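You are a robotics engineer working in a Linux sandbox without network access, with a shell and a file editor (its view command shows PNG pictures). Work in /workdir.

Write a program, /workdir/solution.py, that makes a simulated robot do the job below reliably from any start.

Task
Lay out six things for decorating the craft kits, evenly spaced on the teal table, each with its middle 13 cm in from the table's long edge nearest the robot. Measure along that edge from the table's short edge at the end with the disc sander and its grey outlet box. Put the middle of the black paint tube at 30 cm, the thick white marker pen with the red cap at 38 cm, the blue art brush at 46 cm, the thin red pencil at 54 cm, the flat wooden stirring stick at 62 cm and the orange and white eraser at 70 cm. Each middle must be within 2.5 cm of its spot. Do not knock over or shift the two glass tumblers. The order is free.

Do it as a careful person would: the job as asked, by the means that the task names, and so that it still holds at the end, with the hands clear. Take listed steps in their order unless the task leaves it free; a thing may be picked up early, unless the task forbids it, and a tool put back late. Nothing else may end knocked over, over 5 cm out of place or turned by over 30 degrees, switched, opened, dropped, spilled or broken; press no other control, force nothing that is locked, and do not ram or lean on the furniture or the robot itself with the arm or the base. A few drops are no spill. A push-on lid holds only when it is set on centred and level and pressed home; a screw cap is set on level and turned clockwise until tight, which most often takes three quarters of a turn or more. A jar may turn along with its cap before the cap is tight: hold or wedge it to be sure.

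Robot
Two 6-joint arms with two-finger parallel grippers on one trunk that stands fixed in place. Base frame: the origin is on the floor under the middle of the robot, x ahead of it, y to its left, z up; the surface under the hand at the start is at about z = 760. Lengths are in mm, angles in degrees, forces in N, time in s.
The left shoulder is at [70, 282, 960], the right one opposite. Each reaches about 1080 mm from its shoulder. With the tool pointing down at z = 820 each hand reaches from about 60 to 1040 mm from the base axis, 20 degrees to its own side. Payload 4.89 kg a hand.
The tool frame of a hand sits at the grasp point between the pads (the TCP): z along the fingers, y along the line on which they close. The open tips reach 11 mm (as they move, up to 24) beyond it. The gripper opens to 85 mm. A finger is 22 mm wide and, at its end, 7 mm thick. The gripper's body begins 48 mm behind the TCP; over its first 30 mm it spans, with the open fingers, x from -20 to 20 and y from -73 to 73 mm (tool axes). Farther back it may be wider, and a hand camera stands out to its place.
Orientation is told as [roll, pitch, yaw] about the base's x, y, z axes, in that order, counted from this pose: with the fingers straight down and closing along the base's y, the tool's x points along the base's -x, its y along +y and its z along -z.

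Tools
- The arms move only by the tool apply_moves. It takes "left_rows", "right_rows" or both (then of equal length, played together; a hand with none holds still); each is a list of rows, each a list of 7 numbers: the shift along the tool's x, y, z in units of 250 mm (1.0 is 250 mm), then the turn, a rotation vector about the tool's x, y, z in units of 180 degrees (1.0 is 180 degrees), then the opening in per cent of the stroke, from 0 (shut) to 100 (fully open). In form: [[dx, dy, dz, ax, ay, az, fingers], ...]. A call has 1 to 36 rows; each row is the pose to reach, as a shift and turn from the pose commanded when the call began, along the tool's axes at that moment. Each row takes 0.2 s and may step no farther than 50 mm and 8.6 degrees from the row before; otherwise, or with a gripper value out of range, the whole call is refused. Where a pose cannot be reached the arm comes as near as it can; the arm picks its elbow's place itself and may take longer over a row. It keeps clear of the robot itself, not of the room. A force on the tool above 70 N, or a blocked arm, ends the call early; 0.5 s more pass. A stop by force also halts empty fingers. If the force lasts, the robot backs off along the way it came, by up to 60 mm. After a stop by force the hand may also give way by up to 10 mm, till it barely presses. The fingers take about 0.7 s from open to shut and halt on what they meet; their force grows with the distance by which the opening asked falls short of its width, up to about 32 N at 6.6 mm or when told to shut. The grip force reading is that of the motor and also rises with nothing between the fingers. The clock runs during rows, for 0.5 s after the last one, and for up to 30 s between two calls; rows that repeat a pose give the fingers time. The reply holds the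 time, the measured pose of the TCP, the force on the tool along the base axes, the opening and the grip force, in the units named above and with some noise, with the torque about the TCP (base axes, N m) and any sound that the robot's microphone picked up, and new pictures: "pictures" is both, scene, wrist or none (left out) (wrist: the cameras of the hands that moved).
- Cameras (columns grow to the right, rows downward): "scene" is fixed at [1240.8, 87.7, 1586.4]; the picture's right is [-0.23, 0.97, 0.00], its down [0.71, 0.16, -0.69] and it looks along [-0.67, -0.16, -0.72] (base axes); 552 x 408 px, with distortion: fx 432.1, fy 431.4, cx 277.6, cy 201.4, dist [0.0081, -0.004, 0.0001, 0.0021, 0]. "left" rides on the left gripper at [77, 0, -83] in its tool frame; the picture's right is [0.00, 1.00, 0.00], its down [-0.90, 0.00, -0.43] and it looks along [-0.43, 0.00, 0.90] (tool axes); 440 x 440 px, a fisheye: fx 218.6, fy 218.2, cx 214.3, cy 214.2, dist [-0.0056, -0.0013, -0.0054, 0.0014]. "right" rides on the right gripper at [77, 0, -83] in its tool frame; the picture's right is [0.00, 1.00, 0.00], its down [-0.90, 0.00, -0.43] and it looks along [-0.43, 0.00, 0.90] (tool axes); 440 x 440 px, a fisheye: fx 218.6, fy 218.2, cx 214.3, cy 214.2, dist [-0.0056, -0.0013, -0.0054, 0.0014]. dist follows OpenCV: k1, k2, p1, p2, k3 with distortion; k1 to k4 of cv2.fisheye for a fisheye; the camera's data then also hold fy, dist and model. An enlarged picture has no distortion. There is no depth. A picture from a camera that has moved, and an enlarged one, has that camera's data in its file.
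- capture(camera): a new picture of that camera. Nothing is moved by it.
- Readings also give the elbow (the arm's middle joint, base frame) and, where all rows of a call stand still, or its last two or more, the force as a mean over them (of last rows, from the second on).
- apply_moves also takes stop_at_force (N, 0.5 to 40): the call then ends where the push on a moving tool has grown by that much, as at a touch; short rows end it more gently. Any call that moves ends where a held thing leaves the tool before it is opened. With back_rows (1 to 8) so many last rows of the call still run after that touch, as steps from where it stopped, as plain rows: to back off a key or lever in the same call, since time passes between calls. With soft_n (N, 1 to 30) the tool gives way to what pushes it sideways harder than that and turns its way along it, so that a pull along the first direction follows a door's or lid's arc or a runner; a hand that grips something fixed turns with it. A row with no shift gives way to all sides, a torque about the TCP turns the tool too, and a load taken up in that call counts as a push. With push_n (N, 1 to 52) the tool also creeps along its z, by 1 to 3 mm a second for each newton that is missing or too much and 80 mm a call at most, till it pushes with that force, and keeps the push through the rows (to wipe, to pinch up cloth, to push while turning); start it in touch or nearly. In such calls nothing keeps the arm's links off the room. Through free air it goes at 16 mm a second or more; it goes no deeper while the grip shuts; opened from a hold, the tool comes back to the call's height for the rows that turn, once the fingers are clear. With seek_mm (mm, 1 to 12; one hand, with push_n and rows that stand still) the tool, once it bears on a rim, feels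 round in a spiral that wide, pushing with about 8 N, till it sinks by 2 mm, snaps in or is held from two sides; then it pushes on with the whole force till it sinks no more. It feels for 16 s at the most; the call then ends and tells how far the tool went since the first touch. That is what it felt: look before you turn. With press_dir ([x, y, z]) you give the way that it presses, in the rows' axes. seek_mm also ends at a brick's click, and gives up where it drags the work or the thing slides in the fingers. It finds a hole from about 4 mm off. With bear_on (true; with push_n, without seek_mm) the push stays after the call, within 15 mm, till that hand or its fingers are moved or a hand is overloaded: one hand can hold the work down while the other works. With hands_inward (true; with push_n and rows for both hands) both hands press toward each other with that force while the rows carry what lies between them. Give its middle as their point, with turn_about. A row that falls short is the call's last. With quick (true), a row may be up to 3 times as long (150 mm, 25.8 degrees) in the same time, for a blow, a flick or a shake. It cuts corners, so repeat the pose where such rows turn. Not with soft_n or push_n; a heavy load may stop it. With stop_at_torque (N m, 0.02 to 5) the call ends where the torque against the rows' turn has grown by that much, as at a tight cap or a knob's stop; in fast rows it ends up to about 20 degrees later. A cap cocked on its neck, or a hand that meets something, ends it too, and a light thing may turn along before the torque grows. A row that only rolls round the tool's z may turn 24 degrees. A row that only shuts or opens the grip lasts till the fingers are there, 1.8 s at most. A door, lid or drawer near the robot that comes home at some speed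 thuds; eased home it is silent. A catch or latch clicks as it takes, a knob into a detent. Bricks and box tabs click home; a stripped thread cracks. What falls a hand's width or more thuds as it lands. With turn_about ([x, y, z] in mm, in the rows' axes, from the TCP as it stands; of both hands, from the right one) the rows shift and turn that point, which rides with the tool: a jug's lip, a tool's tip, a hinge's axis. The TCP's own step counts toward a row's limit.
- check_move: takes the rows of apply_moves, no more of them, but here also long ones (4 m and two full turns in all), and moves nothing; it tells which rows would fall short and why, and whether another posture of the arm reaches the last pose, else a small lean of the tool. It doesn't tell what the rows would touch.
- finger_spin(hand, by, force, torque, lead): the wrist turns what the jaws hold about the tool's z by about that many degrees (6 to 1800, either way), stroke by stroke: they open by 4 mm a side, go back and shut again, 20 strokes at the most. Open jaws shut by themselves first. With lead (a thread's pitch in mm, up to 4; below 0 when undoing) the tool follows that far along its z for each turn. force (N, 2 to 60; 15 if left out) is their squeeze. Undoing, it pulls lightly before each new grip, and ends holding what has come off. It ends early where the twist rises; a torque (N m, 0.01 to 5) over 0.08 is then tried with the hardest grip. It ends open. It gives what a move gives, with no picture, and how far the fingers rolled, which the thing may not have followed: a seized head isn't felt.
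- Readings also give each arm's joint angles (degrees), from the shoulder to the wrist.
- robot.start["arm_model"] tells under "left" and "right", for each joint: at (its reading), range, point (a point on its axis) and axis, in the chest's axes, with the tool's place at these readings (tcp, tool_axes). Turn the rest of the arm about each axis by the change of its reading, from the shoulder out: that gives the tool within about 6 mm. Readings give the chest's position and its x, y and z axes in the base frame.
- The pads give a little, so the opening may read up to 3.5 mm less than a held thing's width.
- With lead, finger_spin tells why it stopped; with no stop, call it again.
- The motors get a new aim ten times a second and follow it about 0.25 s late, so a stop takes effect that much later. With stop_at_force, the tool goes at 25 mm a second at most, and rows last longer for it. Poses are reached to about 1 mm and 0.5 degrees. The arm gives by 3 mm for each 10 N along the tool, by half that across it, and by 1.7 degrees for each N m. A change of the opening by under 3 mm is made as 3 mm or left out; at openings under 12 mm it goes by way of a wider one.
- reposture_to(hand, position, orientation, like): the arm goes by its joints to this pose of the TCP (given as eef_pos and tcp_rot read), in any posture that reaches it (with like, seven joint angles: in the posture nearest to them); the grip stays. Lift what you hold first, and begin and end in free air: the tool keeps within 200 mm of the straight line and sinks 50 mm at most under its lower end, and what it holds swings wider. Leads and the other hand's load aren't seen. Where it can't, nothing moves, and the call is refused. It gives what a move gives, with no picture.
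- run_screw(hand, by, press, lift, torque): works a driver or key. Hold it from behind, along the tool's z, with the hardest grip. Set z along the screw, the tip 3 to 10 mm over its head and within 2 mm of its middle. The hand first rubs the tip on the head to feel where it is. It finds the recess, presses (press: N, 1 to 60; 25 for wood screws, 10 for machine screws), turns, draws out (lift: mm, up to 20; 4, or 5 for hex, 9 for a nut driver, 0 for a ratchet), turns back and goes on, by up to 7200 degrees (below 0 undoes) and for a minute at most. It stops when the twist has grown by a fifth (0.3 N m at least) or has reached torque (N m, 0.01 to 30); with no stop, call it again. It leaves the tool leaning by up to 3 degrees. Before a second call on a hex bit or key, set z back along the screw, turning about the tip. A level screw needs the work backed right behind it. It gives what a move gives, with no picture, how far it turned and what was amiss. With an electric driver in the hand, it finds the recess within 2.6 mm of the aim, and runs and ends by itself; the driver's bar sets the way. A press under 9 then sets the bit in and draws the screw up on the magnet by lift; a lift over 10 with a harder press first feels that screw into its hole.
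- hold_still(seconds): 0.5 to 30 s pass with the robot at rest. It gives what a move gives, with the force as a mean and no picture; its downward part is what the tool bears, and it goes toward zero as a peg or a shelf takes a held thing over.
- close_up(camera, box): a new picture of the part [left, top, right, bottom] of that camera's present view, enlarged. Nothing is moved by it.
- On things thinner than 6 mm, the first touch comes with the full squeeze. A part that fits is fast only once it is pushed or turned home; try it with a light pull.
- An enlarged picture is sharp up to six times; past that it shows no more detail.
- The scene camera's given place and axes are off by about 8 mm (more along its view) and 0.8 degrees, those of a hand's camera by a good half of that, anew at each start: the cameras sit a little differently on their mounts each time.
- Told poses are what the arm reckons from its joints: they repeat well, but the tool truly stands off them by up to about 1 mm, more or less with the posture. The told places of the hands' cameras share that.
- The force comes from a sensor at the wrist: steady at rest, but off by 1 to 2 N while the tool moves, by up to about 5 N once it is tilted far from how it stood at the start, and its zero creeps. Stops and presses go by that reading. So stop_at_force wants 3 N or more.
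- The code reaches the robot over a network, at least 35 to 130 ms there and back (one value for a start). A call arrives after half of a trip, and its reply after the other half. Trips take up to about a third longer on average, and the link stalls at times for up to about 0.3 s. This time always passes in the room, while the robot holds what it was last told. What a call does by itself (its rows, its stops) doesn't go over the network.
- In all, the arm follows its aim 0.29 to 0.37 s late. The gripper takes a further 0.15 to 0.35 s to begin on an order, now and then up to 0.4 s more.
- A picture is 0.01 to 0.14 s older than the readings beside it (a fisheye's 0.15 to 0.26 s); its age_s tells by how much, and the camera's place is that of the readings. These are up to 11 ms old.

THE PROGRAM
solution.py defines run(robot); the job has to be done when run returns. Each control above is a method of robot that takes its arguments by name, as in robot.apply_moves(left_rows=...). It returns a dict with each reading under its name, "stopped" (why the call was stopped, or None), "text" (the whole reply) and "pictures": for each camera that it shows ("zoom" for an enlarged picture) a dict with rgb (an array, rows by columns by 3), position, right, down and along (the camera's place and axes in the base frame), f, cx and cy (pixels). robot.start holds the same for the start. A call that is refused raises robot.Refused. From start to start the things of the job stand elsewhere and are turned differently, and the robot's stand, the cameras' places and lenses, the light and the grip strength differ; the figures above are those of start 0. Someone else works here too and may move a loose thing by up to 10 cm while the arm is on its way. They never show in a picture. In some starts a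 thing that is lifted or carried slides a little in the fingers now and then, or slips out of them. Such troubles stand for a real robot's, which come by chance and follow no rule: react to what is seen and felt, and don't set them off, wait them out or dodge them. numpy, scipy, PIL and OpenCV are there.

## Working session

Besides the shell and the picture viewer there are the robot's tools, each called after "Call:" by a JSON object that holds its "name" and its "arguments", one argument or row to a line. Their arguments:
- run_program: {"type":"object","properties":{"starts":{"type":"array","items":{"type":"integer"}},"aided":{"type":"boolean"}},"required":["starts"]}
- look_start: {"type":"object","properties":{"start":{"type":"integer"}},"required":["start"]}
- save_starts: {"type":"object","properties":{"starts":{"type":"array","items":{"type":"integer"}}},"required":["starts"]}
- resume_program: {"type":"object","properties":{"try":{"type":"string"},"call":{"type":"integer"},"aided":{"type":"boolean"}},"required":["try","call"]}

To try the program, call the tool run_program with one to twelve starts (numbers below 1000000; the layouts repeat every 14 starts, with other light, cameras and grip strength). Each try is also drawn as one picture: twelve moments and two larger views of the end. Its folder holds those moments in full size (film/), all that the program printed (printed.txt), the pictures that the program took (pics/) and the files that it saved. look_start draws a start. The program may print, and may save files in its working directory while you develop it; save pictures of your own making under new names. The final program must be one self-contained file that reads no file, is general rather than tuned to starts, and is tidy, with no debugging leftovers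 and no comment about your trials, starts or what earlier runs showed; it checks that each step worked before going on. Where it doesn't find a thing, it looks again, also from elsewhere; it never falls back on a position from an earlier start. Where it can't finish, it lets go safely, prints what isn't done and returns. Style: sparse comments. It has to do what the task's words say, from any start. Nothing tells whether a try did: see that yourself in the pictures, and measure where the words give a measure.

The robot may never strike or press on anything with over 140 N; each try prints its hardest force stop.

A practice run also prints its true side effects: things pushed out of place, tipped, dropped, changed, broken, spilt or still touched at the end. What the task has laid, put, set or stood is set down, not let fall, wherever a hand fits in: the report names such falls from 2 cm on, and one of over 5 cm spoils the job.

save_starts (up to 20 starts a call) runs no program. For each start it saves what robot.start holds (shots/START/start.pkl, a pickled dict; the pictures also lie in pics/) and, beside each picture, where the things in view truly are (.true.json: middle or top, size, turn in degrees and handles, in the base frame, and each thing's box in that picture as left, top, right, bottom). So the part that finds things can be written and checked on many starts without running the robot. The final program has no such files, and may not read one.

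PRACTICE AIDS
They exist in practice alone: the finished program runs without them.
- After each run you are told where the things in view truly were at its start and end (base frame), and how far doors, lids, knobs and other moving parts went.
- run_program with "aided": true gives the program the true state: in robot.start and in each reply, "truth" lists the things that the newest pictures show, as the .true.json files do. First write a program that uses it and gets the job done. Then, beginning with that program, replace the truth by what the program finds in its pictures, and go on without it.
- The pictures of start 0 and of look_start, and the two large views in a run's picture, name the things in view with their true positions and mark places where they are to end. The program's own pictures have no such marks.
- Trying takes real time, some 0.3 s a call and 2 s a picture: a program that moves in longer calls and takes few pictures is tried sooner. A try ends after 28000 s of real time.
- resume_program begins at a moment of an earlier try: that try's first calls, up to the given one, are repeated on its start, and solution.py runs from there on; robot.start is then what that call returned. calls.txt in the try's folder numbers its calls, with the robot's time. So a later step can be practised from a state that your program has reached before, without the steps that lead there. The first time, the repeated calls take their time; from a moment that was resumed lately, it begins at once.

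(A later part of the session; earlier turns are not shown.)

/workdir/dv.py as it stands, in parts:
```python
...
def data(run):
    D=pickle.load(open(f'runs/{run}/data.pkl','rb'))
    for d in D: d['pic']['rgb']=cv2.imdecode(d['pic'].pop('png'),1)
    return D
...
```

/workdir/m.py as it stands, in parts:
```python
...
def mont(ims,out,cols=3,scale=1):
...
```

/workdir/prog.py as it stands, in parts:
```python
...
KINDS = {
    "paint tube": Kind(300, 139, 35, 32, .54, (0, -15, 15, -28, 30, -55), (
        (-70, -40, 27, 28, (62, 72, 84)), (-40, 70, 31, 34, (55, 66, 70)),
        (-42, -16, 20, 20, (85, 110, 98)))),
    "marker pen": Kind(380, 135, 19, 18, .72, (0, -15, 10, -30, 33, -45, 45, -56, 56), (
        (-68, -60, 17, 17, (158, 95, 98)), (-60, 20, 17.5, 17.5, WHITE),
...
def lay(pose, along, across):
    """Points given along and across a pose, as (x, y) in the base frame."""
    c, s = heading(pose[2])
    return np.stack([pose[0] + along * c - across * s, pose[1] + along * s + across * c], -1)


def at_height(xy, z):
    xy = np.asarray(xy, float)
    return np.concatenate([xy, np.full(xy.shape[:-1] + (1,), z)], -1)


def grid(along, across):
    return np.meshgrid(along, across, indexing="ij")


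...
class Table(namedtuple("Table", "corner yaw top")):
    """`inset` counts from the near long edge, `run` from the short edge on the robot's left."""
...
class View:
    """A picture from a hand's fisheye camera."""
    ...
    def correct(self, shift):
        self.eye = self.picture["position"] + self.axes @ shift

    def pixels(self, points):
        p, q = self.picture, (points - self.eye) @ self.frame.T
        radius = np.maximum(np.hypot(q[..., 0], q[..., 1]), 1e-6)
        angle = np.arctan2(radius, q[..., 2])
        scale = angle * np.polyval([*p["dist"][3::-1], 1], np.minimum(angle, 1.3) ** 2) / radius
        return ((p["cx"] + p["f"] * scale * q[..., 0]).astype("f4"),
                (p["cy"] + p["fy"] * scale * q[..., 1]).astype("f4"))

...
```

```bash
cd /workdir && cat > sh.py <<'E'
import sys,cv2; from dv import data; from m import mont
ims=[]
for a in sys.argv[1:]:
    r,ks=a.split(':'); D=data(r)
    for k in ks.split(','):
        im=D[int(k)]['pic']['rgb'].copy(); cv2.putText(im,r[4:]+':'+k,(5,430),0,.6,(255,255,0),1); ims.append(im)
mont(ims,'v/a.png',min(4,len(ims)))
E
python3 sh.py 009_start4:17,18,24,25 009_start10:20,21,27,28; grep -h "low\|seen pencil" runs/009_start4/log.txt runs/009_start10/log.txt
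```

```text
  seen pencil [694.1  -8.9 179.7] score 0.97 seen 1.00 slant 0.23 [ 1.1 -0.9]
  low paint tube [-3.9  1.6 -0.8] score 0.78 seen 0.43
  low marker pen [-1.5  1.4 -0.3] score 0.88 seen 0.76
  low art brush [-48.5  25.2   4.6] score 0.23 seen 0.45
  seen pencil [691.8 -13.9 184.5] score 0.96 seen 1.00 slant 0.38 [-2.2 -1.9]
  low art brush [ 0.7  0.6 -0.4] score 0.84 seen 0.67
  seen pencil [692.6 -13.9 184.5] score 0.97 seen 1.00 slant 0.36 [-1.4 -1.9]
  low pencil [-0.7  0.5 -0.3] score 0.95 seen 0.49
  seen pencil [568.   55.  179.9] score 0.66 seen 1.00 slant 0.03 [-2. -2.]
  low stirring stick [ 2.3  1.  -0.2] score 0.94 seen 0.73
  low eraser [ 2.1 -3.3 -3.2] score 0.78 seen 0.49
  seen pencil [776.5   0.  180.3] score 0.95 seen 1.00 slant 0.25 [-1.5  1. ]
  low paint tube [-2.9  1.1 -0.6] score 0.75 seen 0.46
  low marker pen [0. 0. 0.] score 0.00 seen 0.00
  low art brush [ 0.6 -0.7 -0.5] score 0.85 seen 0.46
  seen pencil [776.9  -0.8 180.4] score 0.96 seen 1.00 slant 0.35 [-1.1  0.2]
  low pencil [-0.3 -0.1 -0. ] score 0.94 seen 0.50
  seen pencil [831.5  21.6 180.9] score 0.94 seen 1.00 slant 0.59 [-2.5 -0.4]
  seen pencil [832.4  22.2 180.9] score 0.93 seen 1.00 slant 0.36 [-1.6  0.2]
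  low pencil [-0.1 -0.2 -0.1] score 0.96 seen 0.48
  seen pencil [ 517.1   12.9 -179.6] score 0.97 seen 1.00 slant 0.36 [-1.9  0.9]
  low stirring stick [ 0.3 -0.4 -0.1] score 0.92 seen 0.72
  seen pencil [564.9  12.6   0. ] score 0.92 seen 0.71 slant 0.68 [45.9  0.6]
  seen pencil [517.1  12.8 180.3] score 0.96 seen 1.00 slant 0.16 [-1.9  0.8]
  low eraser [ 2.  -0.3 -0.1] score 0.93 seen 0.47
```

View /workdir/v/a.png

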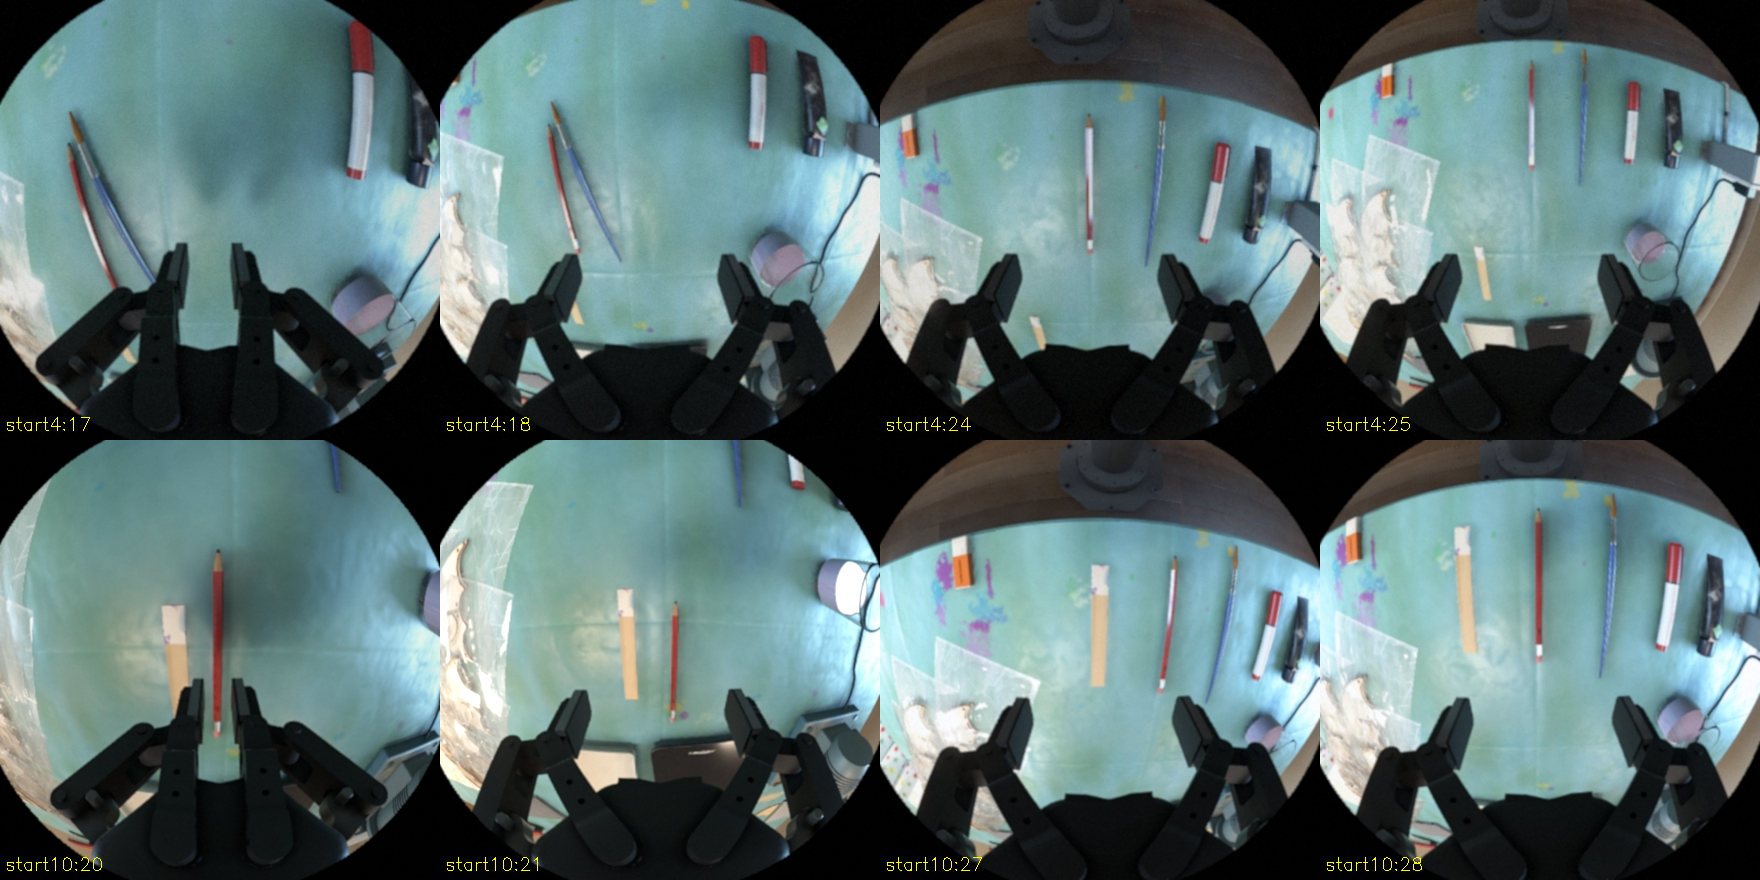

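Call:
{"name": "run_program", "arguments": {
  "starts": [15,16,17,19,20,21,22,25,26,27],
  "aided": true
}}

```text
start 15: the program ran to its end; ended at 259 s after 153 calls; force stops 0; side effects: none; picture: runs/010_start15/film.png
truly, at the start (base frame, mm): paint tube middle [479.0, -290.0, 775.0], turned 160.0 degrees; craft table middle [1066.0, -500.0, 739.0], turned 90.0 degrees; marker pen middle [685.0, 290.0, 769.0], turned -180.0 degrees; art brush middle [749.0, 140.0, 765.0], turned 180.0 degrees; pencil middle [762.0, 78.0, 764.0], turned 180.0 degrees; stirring stick middle [753.0, -1.0, 761.0], turned 180.0 degrees; eraser middle [417.0, -216.0, 766.0], turned -180.0 degrees; tumbler middle [435.0, -563.0, 806.0], turned -57.0 degrees; rinsing glass middle [896.0, 515.0, 806.0], turned 15.0 degrees; craft kit in cellophane middle [685.0, -231.0, 765.0], turned 66.0 degrees; disc sander plug middle [582.0, 450.0, 845.0], turned 90.0 degrees; craft kit in cellophane middle [704.0, -358.0, 768.0], turned 68.0 degrees; disc sander cord middle [743.0, 422.0, 768.0]; craft kit in cellophane middle [841.0, -277.0, 771.0], turned 66.0 degrees; craft kit in cellophane middle [827.0, -420.0, 773.0], turned 75.0 degrees; paper gift bag middle [708.0, -657.0, 874.0]
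truly, at the end (base frame, mm): paint tube middle [517.0, 298.0, 775.0], turned 180.0 degrees; craft table middle [1066.0, -500.0, 739.0], turned 90.0 degrees; marker pen middle [521.0, 220.0, 769.0], turned -180.0 degrees; art brush middle [519.0, 139.0, 765.0], turned 180.0 degrees; pencil middle [520.0, 58.0, 764.0], turned -180.0 degrees; stirring stick middle [521.0, -23.0, 761.0], turned 179.0 degrees; eraser middle [518.0, -101.0, 766.0], turned 180.0 degrees; tumbler middle [435.0, -563.0, 806.0], turned -57.0 degrees; rinsing glass middle [896.0, 515.0, 806.0], turned 15.0 degrees; paper gift bag middle [611.0, -664.0, 874.0]; disc sander plug middle [582.0, 450.0, 845.0], turned 90.0 degrees; paper gift bag middle [708.0, -657.0, 874.0]; paper gift bag middle [634.0, -798.0, 874.0]
truly, parts that move: sander switch turns from 8 (shut) to -8 (open) degrees: 8 at the start, 8 to 8 on the way, 8 at the end; sanding disc turns from 0 (shut) to 360 (open) degrees: 0 at the start, 0 to 0 on the way, 0 at the end
  glasses [[431.0, -564.0], [894.0, 512.0]] table [389.5 598.5] -0.0
paint tube l 0 180 0 53 cost 0.0 legs 1 lift 30 ok 33.9
marker pen l 0 180 0 37 cost 0.1 legs 2 lift 30 ok 16.8
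art brush l 10 180 0 27 cost 0.0 legs 1 lift 30 ok 8.8
pencil l 0 180 0 26 cost 0.0 legs 1 lift 30 ok 7.2
stirring stick l 0 180 -25 36 cost 0.0 legs 1 lift 30 ok 17.9
eraser l -3 180 0 40 cost 0.0 legs 1 lift 30 ok 22.1
All six things are on their spots.
touches [760.7, 760.5, 760.3, 760.4, 760.5, 760.5] looks 30

start 16: the program ran to its end; ended at 284 s after 173 calls; force stops 0; side effects: none; picture: runs/010_start16/film.png
truly, at the start (base frame, mm): paint tube middle [479.0, -340.0, 775.0], turned 160.0 degrees; craft table middle [1066.0, -550.0, 739.0], turned 90.0 degrees; marker pen middle [786.0, 147.0, 769.0], turned -180.0 degrees; art brush middle [713.0, 105.0, 765.0], turned -180.0 degrees; pencil middle [555.0, -40.0, 764.0], turned -180.0 degrees; stirring stick middle [746.0, -70.0, 761.0], turned -180.0 degrees; eraser middle [471.0, -211.0, 766.0], turned -180.0 degrees; tumbler middle [505.0, -610.0, 806.0], turned -89.0 degrees; rinsing glass middle [886.0, 464.0, 806.0], turned 157.0 degrees; disc sander plug middle [582.0, 400.0, 845.0], turned 90.0 degrees; craft kit in cellophane middle [685.0, -281.0, 765.0], turned 66.0 degrees; craft kit in cellophane middle [704.0, -408.0, 768.0], turned 68.0 degrees; disc sander cord middle [743.0, 372.0, 768.0]; craft kit in cellophane middle [841.0, -327.0, 771.0], turned 66.0 degrees; craft kit in cellophane middle [827.0, -470.0, 773.0], turned 75.0 degrees; paper gift bag middle [708.0, -706.0, 874.0]
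truly, at the end (base frame, mm): paint tube middle [520.0, 250.0, 775.0], turned -179.0 degrees; craft table middle [1066.0, -550.0, 739.0], turned 90.0 degrees; marker pen middle [522.0, 173.0, 769.0], turned -180.0 degrees; art brush middle [521.0, 91.0, 765.0], turned 180.0 degrees; pencil middle [520.0, 10.0, 764.0], turned -180.0 degrees; stirring stick middle [520.0, -70.0, 761.0], turned -180.0 degrees; eraser middle [520.0, -150.0, 766.0], turned -180.0 degrees; tumbler middle [505.0, -610.0, 806.0], turned -89.0 degrees; rinsing glass middle [886.0, 464.0, 806.0], turned 157.0 degrees; paper gift bag middle [612.0, -714.0, 874.0]; disc sander plug middle [582.0, 400.0, 845.0], turned 90.0 degrees; paper gift bag middle [708.0, -706.0, 874.0]; paper gift bag middle [634.0, -847.0, 874.0]
truly, parts that move: sander switch turns from 8 (shut) to -8 (open) degrees: 8 at the start, 8 to 8 on the way, 8 at the end; sanding disc turns from 0 (shut) to 360 (open) degrees: 0 at the start, 0 to 0 on the way, 0 at the end; kitchen scale tare button slides from 0 (shut) to 2 (open) mm: -0 at the start, -0 to -0 on the way, -0 at the end
  glasses [[502.0, -612.0], [885.0, 460.0]] table [390.5 550.5] -0.0
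paint tube r 0 180 0 53 cost 0.0 legs 1 lift 30 ok 34.0
marker pen l 0 180 0 28 cost 0.8 legs 1 lift 30 ok 16.8
art brush l 10 180 0 27 cost 0.0 legs 1 lift 30 ok 9.2
pencil l 0 180 0 26 cost 0.0 legs 1 lift 30 ok 7.6
stirring stick l 0 180 -25 36 cost 0.0 legs 1 lift 30 ok 18.0
  jump eraser [ 474. -213.  181.] -> [ 489. -210.    2.] 0.78 look 24
eraser l -3 0 0 40 cost 0.0 legs 1 lift 30 ok 22.1
  jump eraser [ 520. -149.    0.] -> [ 501. -150.  180.] 0.96 look 27
eraser l -3 180 0 40 cost 0.0 legs 1 lift 30 ok 22.1
All six things are on their spots.
touches [760.3, 759.4, 759.4, 759.7, 759.4, 759.6, 759.7] looks 33

start 17: the program ran to its end; ended at 257 s after 154 calls; force stops 0; side effects: none; picture: runs/010_start17/film.png
truly, at the start (base frame, mm): paint tube middle [429.0, -290.0, 775.0], turned 160.0 degrees; craft table middle [1016.0, -500.0, 739.0], turned 90.0 degrees; marker pen middle [606.0, 185.0, 769.0], turned -180.0 degrees; art brush middle [696.0, 112.0, 765.0], turned 180.0 degrees; pencil middle [804.0, 21.0, 764.0], turned 180.0 degrees; stirring stick middle [752.0, -41.0, 761.0], turned 180.0 degrees; eraser middle [370.0, -216.0, 766.0], turned 180.0 degrees; tumbler middle [437.0, -557.0, 806.0], turned -48.0 degrees; rinsing glass middle [620.0, 337.0, 806.0], turned 69.0 degrees; disc sander plug middle [532.0, 450.0, 845.0], turned 90.0 degrees; craft kit in cellophane middle [635.0, -231.0, 765.0], turned 66.0 degrees; disc sander cord middle [693.0, 422.0, 768.0]; craft kit in cellophane middle [654.0, -358.0, 768.0], turned 68.0 degrees; craft kit in cellophane middle [791.0, -277.0, 771.0], turned 66.0 degrees; craft kit in cellophane middle [777.0, -420.0, 773.0], turned 75.0 degrees
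truly, at the end (base frame, mm): paint tube middle [462.0, 295.0, 775.0], turned -180.0 degrees; craft table middle [1016.0, -500.0, 739.0], turned 90.0 degrees; marker pen middle [467.0, 217.0, 769.0], turned -180.0 degrees; art brush middle [470.0, 135.0, 765.0], turned -179.0 degrees; pencil middle [472.0, 53.0, 764.0], turned -180.0 degrees; stirring stick middle [473.0, -23.0, 761.0], turned -180.0 degrees; eraser middle [474.0, -105.0, 766.0], turned -180.0 degrees; tumbler middle [437.0, -557.0, 806.0], turned -48.0 degrees; rinsing glass middle [620.0, 337.0, 806.0], turned 69.0 degrees; paper gift bag middle [561.0, -664.0, 874.0]; disc sander plug middle [532.0, 450.0, 845.0], turned 90.0 degrees; paper gift bag middle [658.0, -657.0, 874.0]; paper gift bag middle [584.0, -798.0, 874.0]; paper gift bag middle [658.0, -790.0, 874.0]; paper gift bag middle [737.0, -659.0, 874.0]
truly, parts that move: sander switch turns from 8 (shut) to -8 (open) degrees: 8 at the start, 8 to 8 on the way, 8 at the end; sanding disc turns from 0 (shut) to 360 (open) degrees: 0 at the start, 0 to 0 on the way, 0 at the end; kitchen scale tare button slides from 0 (shut) to 2 (open) mm: -0 at the start, -0 to -0 on the way, -0 at the end
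  glasses [[438.0, -557.0], [619.0, 333.0]] table [334.3 594. ] 0.6
paint tube r 0 180 0 53 cost 0.0 legs 1 lift 30 ok 34.0
  jump marker pen [602. 179. 180.] -> [608. 184. 180.] 0.89 look 13
marker pen r 0 180 0 37 cost 0.0 legs 1 lift 30 ok 16.4
art brush r 10 180 0 27 cost 0.0 legs 1 lift 30 ok 9.2
pencil l 0 180 0 26 cost 0.2 legs 1 lift 30 ok 7.2
stirring stick l 0 180 -25 36 cost 0.0 legs 1 lift 30 ok 18.0
eraser l -3 180 0 40 cost 0.0 legs 1 lift 30 ok 22.0
All six things are on their spots.
touches [760.8, 760.9, 760.8, 759.9, 759.9, 759.9] looks 30

start 19: the program ran to its end; ended at 306 s after 184 calls; force stops 0; side effects: none; picture: runs/010_start19/film.png
truly, at the start (base frame, mm): paint tube middle [429.0, -290.0, 775.0], turned 160.0 degrees; craft table middle [1016.0, -500.0, 739.0], turned 90.0 degrees; marker pen middle [690.0, 267.0, 769.0], turned -180.0 degrees; art brush middle [741.0, 198.0, 765.0], turned 180.0 degrees; pencil middle [662.0, 4.0, 764.0], turned 180.0 degrees; stirring stick middle [731.0, -73.0, 761.0], turned 180.0 degrees; eraser middle [368.0, -177.0, 766.0], turned 180.0 degrees; tumbler middle [405.0, -603.0, 806.0], turned -148.0 degrees; rinsing glass middle [839.0, 277.0, 806.0], turned -68.0 degrees; disc sander plug middle [532.0, 450.0, 845.0], turned 90.0 degrees; disc sander cord middle [693.0, 422.0, 768.0]; craft kit in cellophane middle [635.0, -231.0, 765.0], turned 66.0 degrees; craft kit in cellophane middle [654.0, -358.0, 768.0], turned 68.0 degrees; craft kit in cellophane middle [791.0, -277.0, 771.0], turned 66.0 degrees; craft kit in cellophane middle [777.0, -420.0, 773.0], turned 75.0 degrees; paper gift bag middle [658.0, -657.0, 874.0]
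truly, at the end (base frame, mm): paint tube middle [472.0, 298.0, 775.0], turned -180.0 degrees; craft table middle [1016.0, -500.0, 739.0], turned 90.0 degrees; marker pen middle [473.0, 220.0, 769.0], turned 179.0 degrees; art brush middle [471.0, 138.0, 765.0], turned -179.0 degrees; pencil middle [473.0, 58.0, 764.0], turned 180.0 degrees; stirring stick middle [473.0, -22.0, 761.0], turned 179.0 degrees; eraser middle [471.0, -102.0, 766.0], turned 180.0 degrees; tumbler middle [405.0, -603.0, 806.0], turned -148.0 degrees; rinsing glass middle [839.0, 277.0, 806.0], turned -68.0 degrees; paper gift bag middle [561.0, -664.0, 874.0]; disc sander plug middle [532.0, 450.0, 845.0], turned 90.0 degrees; paper gift bag middle [658.0, -657.0, 874.0]; paper gift bag middle [584.0, -798.0, 874.0]; paper gift bag middle [658.0, -790.0, 874.0]; paper gift bag middle [737.0, -659.0, 874.0]
truly, parts that move: sander switch turns from 8 (shut) to -8 (open) degrees: 8 at the start, 8 to 8 on the way, 8 at the end; sanding disc turns from 0 (shut) to 360 (open) degrees: 0 at the start, 0 to 0 on the way, 0 at the end; kitchen scale tare button slides from 0 (shut) to 2 (open) mm: -0 at the start, -0 to -0 on the way, -0 at the end
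  glasses [[839.0, 274.0], [404.0, -604.0]] table [342.5 598.5] -0.0
paint tube r 0 180 0 53 cost 0.0 legs 1 lift 30 ok 33.9
marker pen l 0 180 0 37 cost 0.0 legs 1 lift 30 ok 16.8
  MOVED art brush [741.0, 198.0, 765.0] 180.0 -> [665.0, 213.0, 765.0] 178.0 14
art brush l 10 180 0 27 cost 0.0 legs 1 lift 30 FAILED z 764.6 26.9
  jump art brush [742. 197. 180.] -> [666. 211. 177.] 0.87 look 18
art brush l 10 180 0 27 cost 0.0 legs 1 lift 30 ok 8.8
pencil l 0 180 0 26 cost 0.0 legs 1 lift 30 ok 7.2
  STOP 191.8 stopped in row 5 (left hand): the held thing left the tool; the commanded pose is now the measured one
  CARRY FAILED [531.5  40.6 813.9] 0.0 stopped in row 5 (left hand): the held thing left the tool; the commanded pose is now the measured one
  jump pencil [ 532.   41. -180.] -> [611.  19. 180.] 0.98 look 24
pencil l 0 180 0 26 cost 0.0 legs 1 lift 30 ok 7.7
stirring stick l 0 180 -25 36 cost 0.0 legs 1 lift 30 ok 17.9
eraser l -3 180 0 40 cost 0.0 legs 1 lift 30 ok 22.1
All six things are on their spots.
touches [760.4, 759.9, 764.6, 760.0, 760.0, 760.1, 760.2, 759.9] looks 36

start 20: the program ran to its end; ended at 252 s after 152 calls; force stops 0; side effects: none; picture: runs/010_start20/film.png
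truly, at the start (base frame, mm): paint tube middle [479.0, -290.0, 775.0], turned 160.0 degrees; craft table middle [1066.0, -500.0, 739.0], turned 90.0 degrees; marker pen middle [751.0, 146.0, 769.0], turned -180.0 degrees; art brush middle [675.0, 105.0, 765.0], turned 180.0 degrees; pencil middle [801.0, 68.0, 764.0], turned 180.0 degrees; stirring stick middle [841.0, 12.0, 761.0], turned 180.0 degrees; eraser middle [457.0, -95.0, 766.0], turned -180.0 degrees; tumbler middle [473.0, -629.0, 806.0], turned 66.0 degrees; rinsing glass middle [897.0, 239.0, 806.0], turned 95.0 degrees; disc sander plug middle [582.0, 450.0, 845.0], turned 90.0 degrees; craft kit in cellophane middle [685.0, -231.0, 765.0], turned 66.0 degrees; disc sander cord middle [743.0, 422.0, 768.0]; craft kit in cellophane middle [704.0, -358.0, 768.0], turned 68.0 degrees; craft kit in cellophane middle [841.0, -277.0, 771.0], turned 66.0 degrees
truly, at the end (base frame, mm): paint tube middle [515.0, 296.0, 775.0], turned 180.0 degrees; craft table middle [1066.0, -500.0, 739.0], turned 90.0 degrees; marker pen middle [520.0, 216.0, 769.0], turned -180.0 degrees; art brush middle [519.0, 136.0, 765.0], turned 180.0 degrees; pencil middle [520.0, 56.0, 764.0], turned 180.0 degrees; stirring stick middle [521.0, -25.0, 761.0], turned 180.0 degrees; eraser middle [519.0, -105.0, 766.0], turned -180.0 degrees; tumbler middle [473.0, -629.0, 806.0], turned 66.0 degrees; rinsing glass middle [897.0, 239.0, 806.0], turned 95.0 degrees; paper gift bag middle [611.0, -664.0, 874.0]; disc sander plug middle [582.0, 450.0, 845.0], turned 90.0 degrees; paper gift bag middle [708.0, -657.0, 874.0]; paper gift bag middle [634.0, -798.0, 874.0]
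truly, parts that move: sander switch turns from 8 (shut) to -8 (open) degrees: 8 at the start, 8 to 8 on the way, 8 at the end; kitchen scale tare button slides from 0 (shut) to 2 (open) mm: -0 at the start, -0 to -0 on the way, -0 at the end
  glasses [[474.0, -629.0], [897.0, 235.0]] table [390.5 595.5] -0.0
paint tube r 0 180 0 53 cost 0.4 legs 1 lift 30 ok 33.9
marker pen l 0 180 0 28 cost 1.2 legs 1 lift 30 ok 16.6
art brush l 10 180 0 27 cost 0.0 legs 1 lift 30 ok 9.0
pencil l 0 180 0 26 cost 0.0 legs 1 lift 30 ok 6.7
  lost pencil look 21
stirring stick l 0 180 -25 36 cost 0.0 legs 1 lift 30 ok 17.9
eraser l -3 180 0 40 cost 0.0 legs 1 lift 30 ok 22.1
All six things are on their spots.
touches [760.4, 760.1, 760.0, 760.2, 760.3, 760.4] looks 31

start 21: the program ran to its end; ended at 292 s after 173 calls; force stops 0; side effects: none; picture: runs/010_start21/film.png
truly, at the start (base frame, mm): paint tube middle [529.0, -340.0, 775.0], turned 160.0 degrees; craft table middle [1116.0, -550.0, 739.0], turned 90.0 degrees; marker pen middle [798.0, 121.0, 769.0], turned -180.0 degrees; art brush middle [863.0, 90.0, 765.0], turned 180.0 degrees; pencil middle [873.0, 50.0, 764.0], turned 180.0 degrees; stirring stick middle [841.0, -94.0, 761.0], turned 180.0 degrees; eraser middle [501.0, -125.0, 766.0], turned -180.0 degrees; tumbler middle [485.0, -474.0, 806.0], turned -56.0 degrees; rinsing glass middle [873.0, 274.0, 806.0], turned 142.0 degrees; disc sander plug middle [632.0, 400.0, 845.0], turned 90.0 degrees; disc sander cord middle [793.0, 372.0, 768.0]; craft kit in cellophane middle [735.0, -281.0, 765.0], turned 66.0 degrees; craft kit in cellophane middle [754.0, -408.0, 768.0], turned 68.0 degrees; craft kit in cellophane middle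 [891.0, -327.0, 771.0], turned 66.0 degrees; craft kit in cellophane middle [877.0, -470.0, 773.0], turned 75.0 degrees
truly, at the end (base frame, mm): paint tube middle [566.0, 254.0, 775.0], turned -180.0 degrees; craft table middle [1116.0, -550.0, 739.0], turned 90.0 degrees; marker pen middle [570.0, 175.0, 769.0], turned 180.0 degrees; art brush middle [567.0, 93.0, 765.0], turned 180.0 degrees; pencil middle [569.0, 15.0, 764.0], turned 180.0 degrees; stirring stick middle [569.0, -67.0, 761.0], turned 180.0 degrees; eraser middle [573.0, -146.0, 766.0], turned 180.0 degrees; tumbler middle [485.0, -474.0, 806.0], turned -56.0 degrees; rinsing glass middle [873.0, 274.0, 806.0], turned 142.0 degrees; paper gift bag middle [661.0, -714.0, 874.0]; disc sander plug middle [632.0, 400.0, 845.0], turned 90.0 degrees
truly, parts that move: sander switch turns from 8 (shut) to -8 (open) degrees: 8 at the start, 8 to 8 on the way, 8 at the end; kitchen scale tare button slides from 0 (shut) to 2 (open) mm: -0 at the start, -0 to -0 on the way, -0 at the end
  glasses [[872.0, 273.0], [483.0, -475.0]] table [439.5 553.5] -0.0
paint tube r 0 180 0 53 cost 0.2 legs 1 lift 30 ok 34.1
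art brush l -28 180 0 27 cost 3.0 legs 1 lift 30 ok 7.1
  STOP 100.1 stopped in row 7 (left hand): the held thing left the tool; the commanded pose is now the measured one
  CARRY FAILED [705.9  92.9 814. ] 0.0 stopped in row 7 (left hand): the held thing left the tool; the commanded pose is now the measured one
  jump art brush [ 678.   93. -180.] -> [753.  93. 180.] 0.90 look 15
art brush l 66 180 0 27 cost 2.2 legs 1 lift 30 ok 7.1
marker pen l 0 180 0 37 cost 0.0 legs 1 lift 30 ok 16.4
pencil l 0 180 0 26 cost 1.5 legs 1 lift 30 ok 7.1
stirring stick l 0 180 -25 36 cost 0.3 legs 1 lift 30 ok 18.0
eraser l -3 180 0 40 cost -0.0 legs 1 lift 30 ok 22.0
All six things are on their spots.
touches [759.7, 760.7, 760.8, 760.9, 760.9, 761.3, 760.9] looks 33

start 22: the program ran to its end; ended at 296 s after 174 calls; force stops 0; side effects: none; picture: runs/010_start22/film.png
truly, at the start (base frame, mm): paint tube middle [529.0, -340.0, 775.0], turned 160.0 degrees; craft table middle [1116.0, -550.0, 739.0], turned 90.0 degrees; marker pen middle [780.0, 203.0, 769.0], turned -180.0 degrees; art brush middle [637.0, 54.0, 765.0], turned 180.0 degrees; pencil middle [710.0, -84.0, 764.0], turned 180.0 degrees; stirring stick middle [787.0, -121.0, 761.0], turned 180.0 degrees; eraser middle [485.0, -199.0, 766.0], turned -180.0 degrees; tumbler middle [525.0, -573.0, 806.0], turned 45.0 degrees; rinsing glass middle [827.0, 285.0, 806.0], turned -80.0 degrees; disc sander plug middle [632.0, 400.0, 845.0], turned 90.0 degrees; disc sander cord middle [793.0, 372.0, 768.0]; craft kit in cellophane middle [735.0, -281.0, 765.0], turned 66.0 degrees; craft kit in cellophane middle [754.0, -408.0, 768.0], turned 68.0 degrees; craft kit in cellophane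 middle [891.0, -327.0, 771.0], turned 66.0 degrees
truly, at the end (base frame, mm): paint tube middle [569.0, 250.0, 775.0], turned -180.0 degrees; craft table middle [1116.0, -550.0, 739.0], turned 90.0 degrees; marker pen middle [568.0, 171.0, 769.0], turned -180.0 degrees; art brush middle [570.0, 89.0, 765.0], turned -180.0 degrees; pencil middle [572.0, 9.0, 764.0], turned -180.0 degrees; stirring stick middle [571.0, -71.0, 761.0], turned -179.0 degrees; eraser middle [571.0, -151.0, 766.0], turned 179.0 degrees; tumbler middle [525.0, -573.0, 806.0], turned 45.0 degrees; rinsing glass middle [827.0, 285.0, 806.0], turned -80.0 degrees; paper gift bag middle [661.0, -714.0, 874.0]; disc sander plug middle [632.0, 400.0, 845.0], turned 90.0 degrees
truly, parts that move: sander switch turns from 8 (shut) to -8 (open) degrees: 8 at the start, 8 to 8 on the way, 8 at the end
  glasses [[525.0, -575.0], [826.0, 282.0]] table [436.6 549. ] 0.2
paint tube r 0 180 0 53 cost 0.1 legs 1 lift 30 ok 34.3
  MOVED marker pen [780.0, 203.0, 769.0] -180.0 -> [703.0, 211.0, 769.0] 180.0 0
marker pen l 56 180 0 37 cost 2.2 legs 1 lift 30 ok 16.3
  jump marker pen [ 568.  168. -180.] -> [489. 168. 180.] 0.87 look 15
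marker pen l 0 180 0 37 cost 0.0 legs 1 lift 30 ok 16.8
art brush l 10 180 0 27 cost 0.0 legs 1 lift 30 ok 8.9
pencil l 0 180 0 26 cost 0.0 legs 1 lift 30 ok 7.2
stirring stick l 0 180 -25 36 cost 0.0 legs 1 lift 30 ok 18.0
eraser l -3 180 0 40 cost 0.0 legs 1 lift 30 ok 22.1
All six things are on their spots.
touches [760.7, 760.0, 760.2, 759.9, 760.1, 760.0, 760.1] looks 33

start 25: the program ran to its end; ended at 260 s after 152 calls; force stops 0; side effects: none; picture: runs/010_start25/film.png
truly, at the start (base frame, mm): paint tube middle [479.0, -240.0, 775.0], turned 160.0 degrees; craft table middle [1066.0, -450.0, 739.0], turned 90.0 degrees; marker pen middle [561.0, 216.0, 769.0], turned -180.0 degrees; art brush middle [671.0, 185.0, 765.0], turned 180.0 degrees; pencil middle [834.0, 151.0, 764.0], turned 180.0 degrees; stirring stick middle [768.0, 49.0, 761.0], turned 180.0 degrees; eraser middle [450.0, -117.0, 766.0], turned -180.0 degrees; tumbler middle [499.0, -501.0, 806.0], turned -13.0 degrees; rinsing glass middle [771.0, 579.0, 806.0], turned 29.0 degrees; craft kit in cellophane middle [685.0, -181.0, 765.0], turned 66.0 degrees; disc sander plug middle [582.0, 500.0, 845.0], turned 90.0 degrees; craft kit in cellophane middle [704.0, -308.0, 768.0], turned 68.0 degrees; craft kit in cellophane middle [841.0, -227.0, 771.0], turned 66.0 degrees; disc sander cord middle [743.0, 472.0, 768.0]; craft kit in cellophane middle [827.0, -370.0, 773.0], turned 75.0 degrees; paper gift bag middle [708.0, -607.0, 874.0]
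truly, at the end (base frame, mm): paint tube middle [520.0, 347.0, 775.0], turned 180.0 degrees; craft table middle [1066.0, -450.0, 739.0], turned 90.0 degrees; marker pen middle [521.0, 268.0, 769.0], turned -180.0 degrees; art brush middle [521.0, 187.0, 765.0], turned -180.0 degrees; pencil middle [520.0, 107.0, 764.0], turned 180.0 degrees; stirring stick middle [519.0, 27.0, 761.0], turned 180.0 degrees; eraser middle [524.0, -54.0, 766.0], turned -180.0 degrees; tumbler middle [499.0, -501.0, 806.0], turned -13.0 degrees; rinsing glass middle [771.0, 579.0, 806.0], turned 29.0 degrees; paper gift bag middle [611.0, -614.0, 874.0]; disc sander plug middle [582.0, 500.0, 845.0], turned 90.0 degrees; paper gift bag middle [634.0, -748.0, 874.0]; paper gift bag middle [708.0, -607.0, 874.0]; paper gift bag middle [708.0, -740.0, 874.0]
truly, parts that move: sanding disc turns from 0 (shut) to 360 (open) degrees: 0 at the start, 0 to 0 on the way, 0 at the end; sander switch turns from 8 (shut) to -8 (open) degrees: 8 at the start, 8 to 8 on the way, 8 at the end; kitchen scale tare button slides from 0 (shut) to 2 (open) mm: -0 at the start, -0 to -0 on the way, -0 at the end
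  glasses [[498.0, -503.0], [771.0, 575.0]] table [390.5 647.5] -0.0
paint tube l 0 180 0 53 cost 0.0 legs 1 lift 30 ok 34.6
marker pen l 33 180 0 37 cost 1.3 legs 1 lift 30 ok 19.8
art brush l 10 180 0 27 cost 0.0 legs 1 lift 30 ok 9.0
pencil l 0 180 0 26 cost 0.0 legs 1 lift 30 ok 7.0
stirring stick l 0 180 -25 36 cost 0.0 legs 1 lift 30 ok 17.9
eraser l -3 180 0 40 cost 0.0 legs 1 lift 30 ok 22.1
All six things are on their spots.
touches [760.1, 760.0, 760.2, 760.1, 760.2, 759.9] looks 30

start 26: the program ran to its end; ended at 318 s after 193 calls; force stops 0; side effects: none; picture: runs/010_start26/film.png
truly, at the start (base frame, mm): paint tube middle [479.0, -290.0, 775.0], turned 160.0 degrees; craft table middle [1066.0, -500.0, 739.0], turned 90.0 degrees; marker pen middle [697.0, 345.0, 769.0], turned -180.0 degrees; art brush middle [769.0, 192.0, 765.0], turned 180.0 degrees; pencil middle [733.0, 86.0, 764.0], turned 180.0 degrees; stirring stick middle [747.0, -21.0, 761.0], turned 180.0 degrees; eraser middle [469.0, -164.0, 766.0], turned -180.0 degrees; tumbler middle [449.0, -517.0, 806.0], turned -32.0 degrees; rinsing glass middle [843.0, 543.0, 806.0], turned -68.0 degrees; disc sander plug middle [582.0, 450.0, 845.0], turned 90.0 degrees; craft kit in cellophane middle [685.0, -231.0, 765.0], turned 66.0 degrees; craft kit in cellophane middle [704.0, -358.0, 768.0], turned 68.0 degrees; craft kit in cellophane middle [841.0, -277.0, 771.0], turned 66.0 degrees; disc sander cord middle [743.0, 422.0, 768.0]; craft kit in cellophane middle [827.0, -420.0, 773.0], turned 75.0 degrees; paper gift bag middle [708.0, -657.0, 874.0]
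truly, at the end (base frame, mm): paint tube middle [523.0, 297.0, 775.0], turned -180.0 degrees; craft table middle [1066.0, -500.0, 739.0], turned 90.0 degrees; marker pen middle [521.0, 219.0, 769.0], turned 179.0 degrees; art brush middle [521.0, 136.0, 764.0], turned 179.0 degrees; pencil middle [521.0, 57.0, 764.0], turned 180.0 degrees; stirring stick middle [521.0, -23.0, 761.0], turned 180.0 degrees; eraser middle [519.0, -103.0, 766.0], turned -180.0 degrees; tumbler middle [449.0, -517.0, 806.0], turned -32.0 degrees; rinsing glass middle [843.0, 543.0, 806.0], turned -68.0 degrees; paper gift bag middle [611.0, -664.0, 874.0]; disc sander plug middle [582.0, 450.0, 845.0], turned 90.0 degrees; paper gift bag middle [708.0, -657.0, 874.0]; paper gift bag middle [634.0, -798.0, 874.0]
truly, parts that move: sanding disc turns from 0 (shut) to 360 (open) degrees: 0 at the start, 0 to 0 on the way, 0 at the end; sander switch turns from 8 (shut) to -8 (open) degrees: 8 at the start, 8 to 8 on the way, 8 at the end; kitchen scale tare button slides from 0 (shut) to 2 (open) mm: -0 at the start, -0 to -0 on the way, -0 at the end
  glasses [[447.0, -514.0], [842.0, 539.0]] table [392.6 598.1] -0.2
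  jump eraser [ 466. -162.  178.] -> [ 489. -165.   -1.] 0.84 look 10
paint tube l 0 180 0 53 cost 0.0 legs 1 lift 30 ok 34.1
  MOVED art brush [769.0, 192.0, 765.0] 180.0 -> [778.0, 130.0, 764.0] -168.0 90
art brush l 10 180 0 27 cost 0.0 legs 1 lift 30 FAILED z 761.1 0.0
  jump art brush [769. 191. 180.] -> [778. 131. 193.] 0.81 look 15
art brush l 10 180 0 27 cost 0.0 legs 1 lift 30 ok 8.7
pencil l 0 180 0 26 cost 0.0 legs 1 lift 30 ok 7.1
  jump eraser [ 489. -165.   -1.] -> [ 469. -166.  182.] 0.74 look 21
stirring stick l 0 180 -25 36 cost 0.0 legs 1 lift 30 ok 18.0
  jump eraser [ 469. -166.  181.] -> [ 490. -165.   -1.] 0.86 look 25
eraser l -3 0 0 40 cost 0.0 legs 1 lift 30 ok 22.0
  jump eraser [ 520. -103.   -0.] -> [ 500. -103.  179.] 0.96 look 27
eraser l -3 180 0 40 cost 0.0 legs 1 lift 30 ok 22.0
marker pen l 0 180 0 37 cost 6.4 legs 2 lift 30 ok 16.4
  jump pencil [521.  56. 179.] -> [497.  58.  -0.] 0.85 look 33
  jump pencil [497.  58.  -0.] -> [522.  57. 179.] 0.97 look 34
All six things are on their spots.
touches [760.3, 760.0, 760.0, 760.1, 760.2, 760.2, 760.3, 760.2] looks 37

start 27: the program ran to its end; ended at 263 s after 152 calls; force stops 0; side effects: none; picture: runs/010_start27/film.png
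truly, at the start (base frame, mm): paint tube middle [429.0, -290.0, 775.0], turned 160.0 degrees; craft table middle [1016.0, -500.0, 739.0], turned 90.0 degrees; marker pen middle [795.0, 204.0, 769.0], turned -180.0 degrees; art brush middle [777.0, 171.0, 765.0], turned 180.0 degrees; pencil middle [743.0, 35.0, 764.0], turned 180.0 degrees; stirring stick middle [690.0, -9.0, 761.0], turned 180.0 degrees; eraser middle [412.0, -161.0, 766.0], turned -180.0 degrees; tumbler middle [412.0, -435.0, 806.0], turned 99.0 degrees; rinsing glass middle [686.0, 509.0, 806.0], turned 118.0 degrees; disc sander plug middle [532.0, 450.0, 845.0], turned 90.0 degrees; craft kit in cellophane middle [635.0, -231.0, 765.0], turned 66.0 degrees; disc sander cord middle [693.0, 422.0, 768.0]; craft kit in cellophane middle [654.0, -358.0, 768.0], turned 68.0 degrees; craft kit in cellophane middle [791.0, -277.0, 771.0], turned 66.0 degrees
truly, at the end (base frame, mm): paint tube middle [469.0, 299.0, 775.0], turned -180.0 degrees; craft table middle [1016.0, -500.0, 739.0], turned 90.0 degrees; marker pen middle [472.0, 222.0, 769.0], turned 180.0 degrees; art brush middle [473.0, 139.0, 765.0], turned -180.0 degrees; pencil middle [471.0, 59.0, 764.0], turned -180.0 degrees; stirring stick middle [473.0, -19.0, 761.0], turned 180.0 degrees; eraser middle [471.0, -101.0, 766.0], turned 179.0 degrees; tumbler middle [412.0, -435.0, 806.0], turned 99.0 degrees; rinsing glass middle [686.0, 509.0, 806.0], turned 118.0 degrees; paper gift bag middle [561.0, -664.0, 874.0]; disc sander plug middle [532.0, 450.0, 845.0], turned 90.0 degrees; paper gift bag middle [658.0, -657.0, 874.0]; paper gift bag middle [584.0, -798.0, 874.0]; paper gift bag middle [658.0, -790.0, 874.0];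 paper gift bag middle [737.0, -659.0, 874.0]
truly, parts that move: sanding disc turns from 0 (shut) to 360 (open) degrees: 0 at the start, 0 to 0 on the way, 0 at the end; sander switch turns from 8 (shut) to -8 (open) degrees: 8 at the start, 8 to 8 on the way, 8 at the end; kitchen scale tare button slides from 0 (shut) to 2 (open) mm: -0 at the start, -0 to -0 on the way, -0 at the end
  glasses [[411.0, -435.0], [686.0, 507.0]] table [341.5 599.5] -0.0
paint tube r 0 180 0 53 cost 0.0 legs 1 lift 30 ok 34.0
pencil r 0 180 0 26 cost 0.0 legs 1 lift 30 ok 6.8
  lost pencil look 15
stirring stick l 0 180 -25 36 cost 0.0 legs 1 lift 30 ok 18.0
eraser l -3 180 0 40 cost 0.0 legs 1 lift 30 ok 22.0
art brush l 66 180 20 18 cost 5.7 legs 1 lift 30 ok 6.8
marker pen l 0 180 0 37 cost 0.0 legs 1 lift 30 ok 16.8
All six things are on their spots.
touches [760.3, 760.3, 760.3, 760.0, 759.8, 760.1] looks 31
```

```bash
cd /workdir && cat > t10.py <<'E'
from prog import *; from dv import data; from m import mont
import sys
def load(run):
    D=data(run); M={d['side']:d['mount'] for d in D}
    for d in D:
        d['view']=View(d['pic'],d['tcp'],d['R'],d['gap']); d['view'].correct(M[d['side']]); d['run']=run
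        c=d['truth']['craft table']['centre']; d['table']=Table(np.array([c[0]-676,c[1]+1100.]),0,760)
    return D
def rect(d,n,k=1.0,H=(70,40)):
    t=d['truth'][n]; p=(*t['centre'][:2],t['yaw']); a,b=grid(np.arange(-H[0],H[0],.5/k),np.arange(-H[1],H[1],.5/k))
    u,v=d['view'].pixels(at_height(lay(p,-a,-b),760+KINDS[n].height/2)); return cv2.remap(d['view'].rgb,u,v,cv2.INTER_LINEAR)
if __name__=='__main__':
    ims=[]
    for r,ks in (('010_start16',(7,24,27)),('010_start26',(7,10,21,25,27))):
        D=load(r); ims+=[rect(D[k],'eraser') for k in ks]
    mont(ims,'v/a.png',8)
E
python3 t10.py
```

```text
(no output)
```

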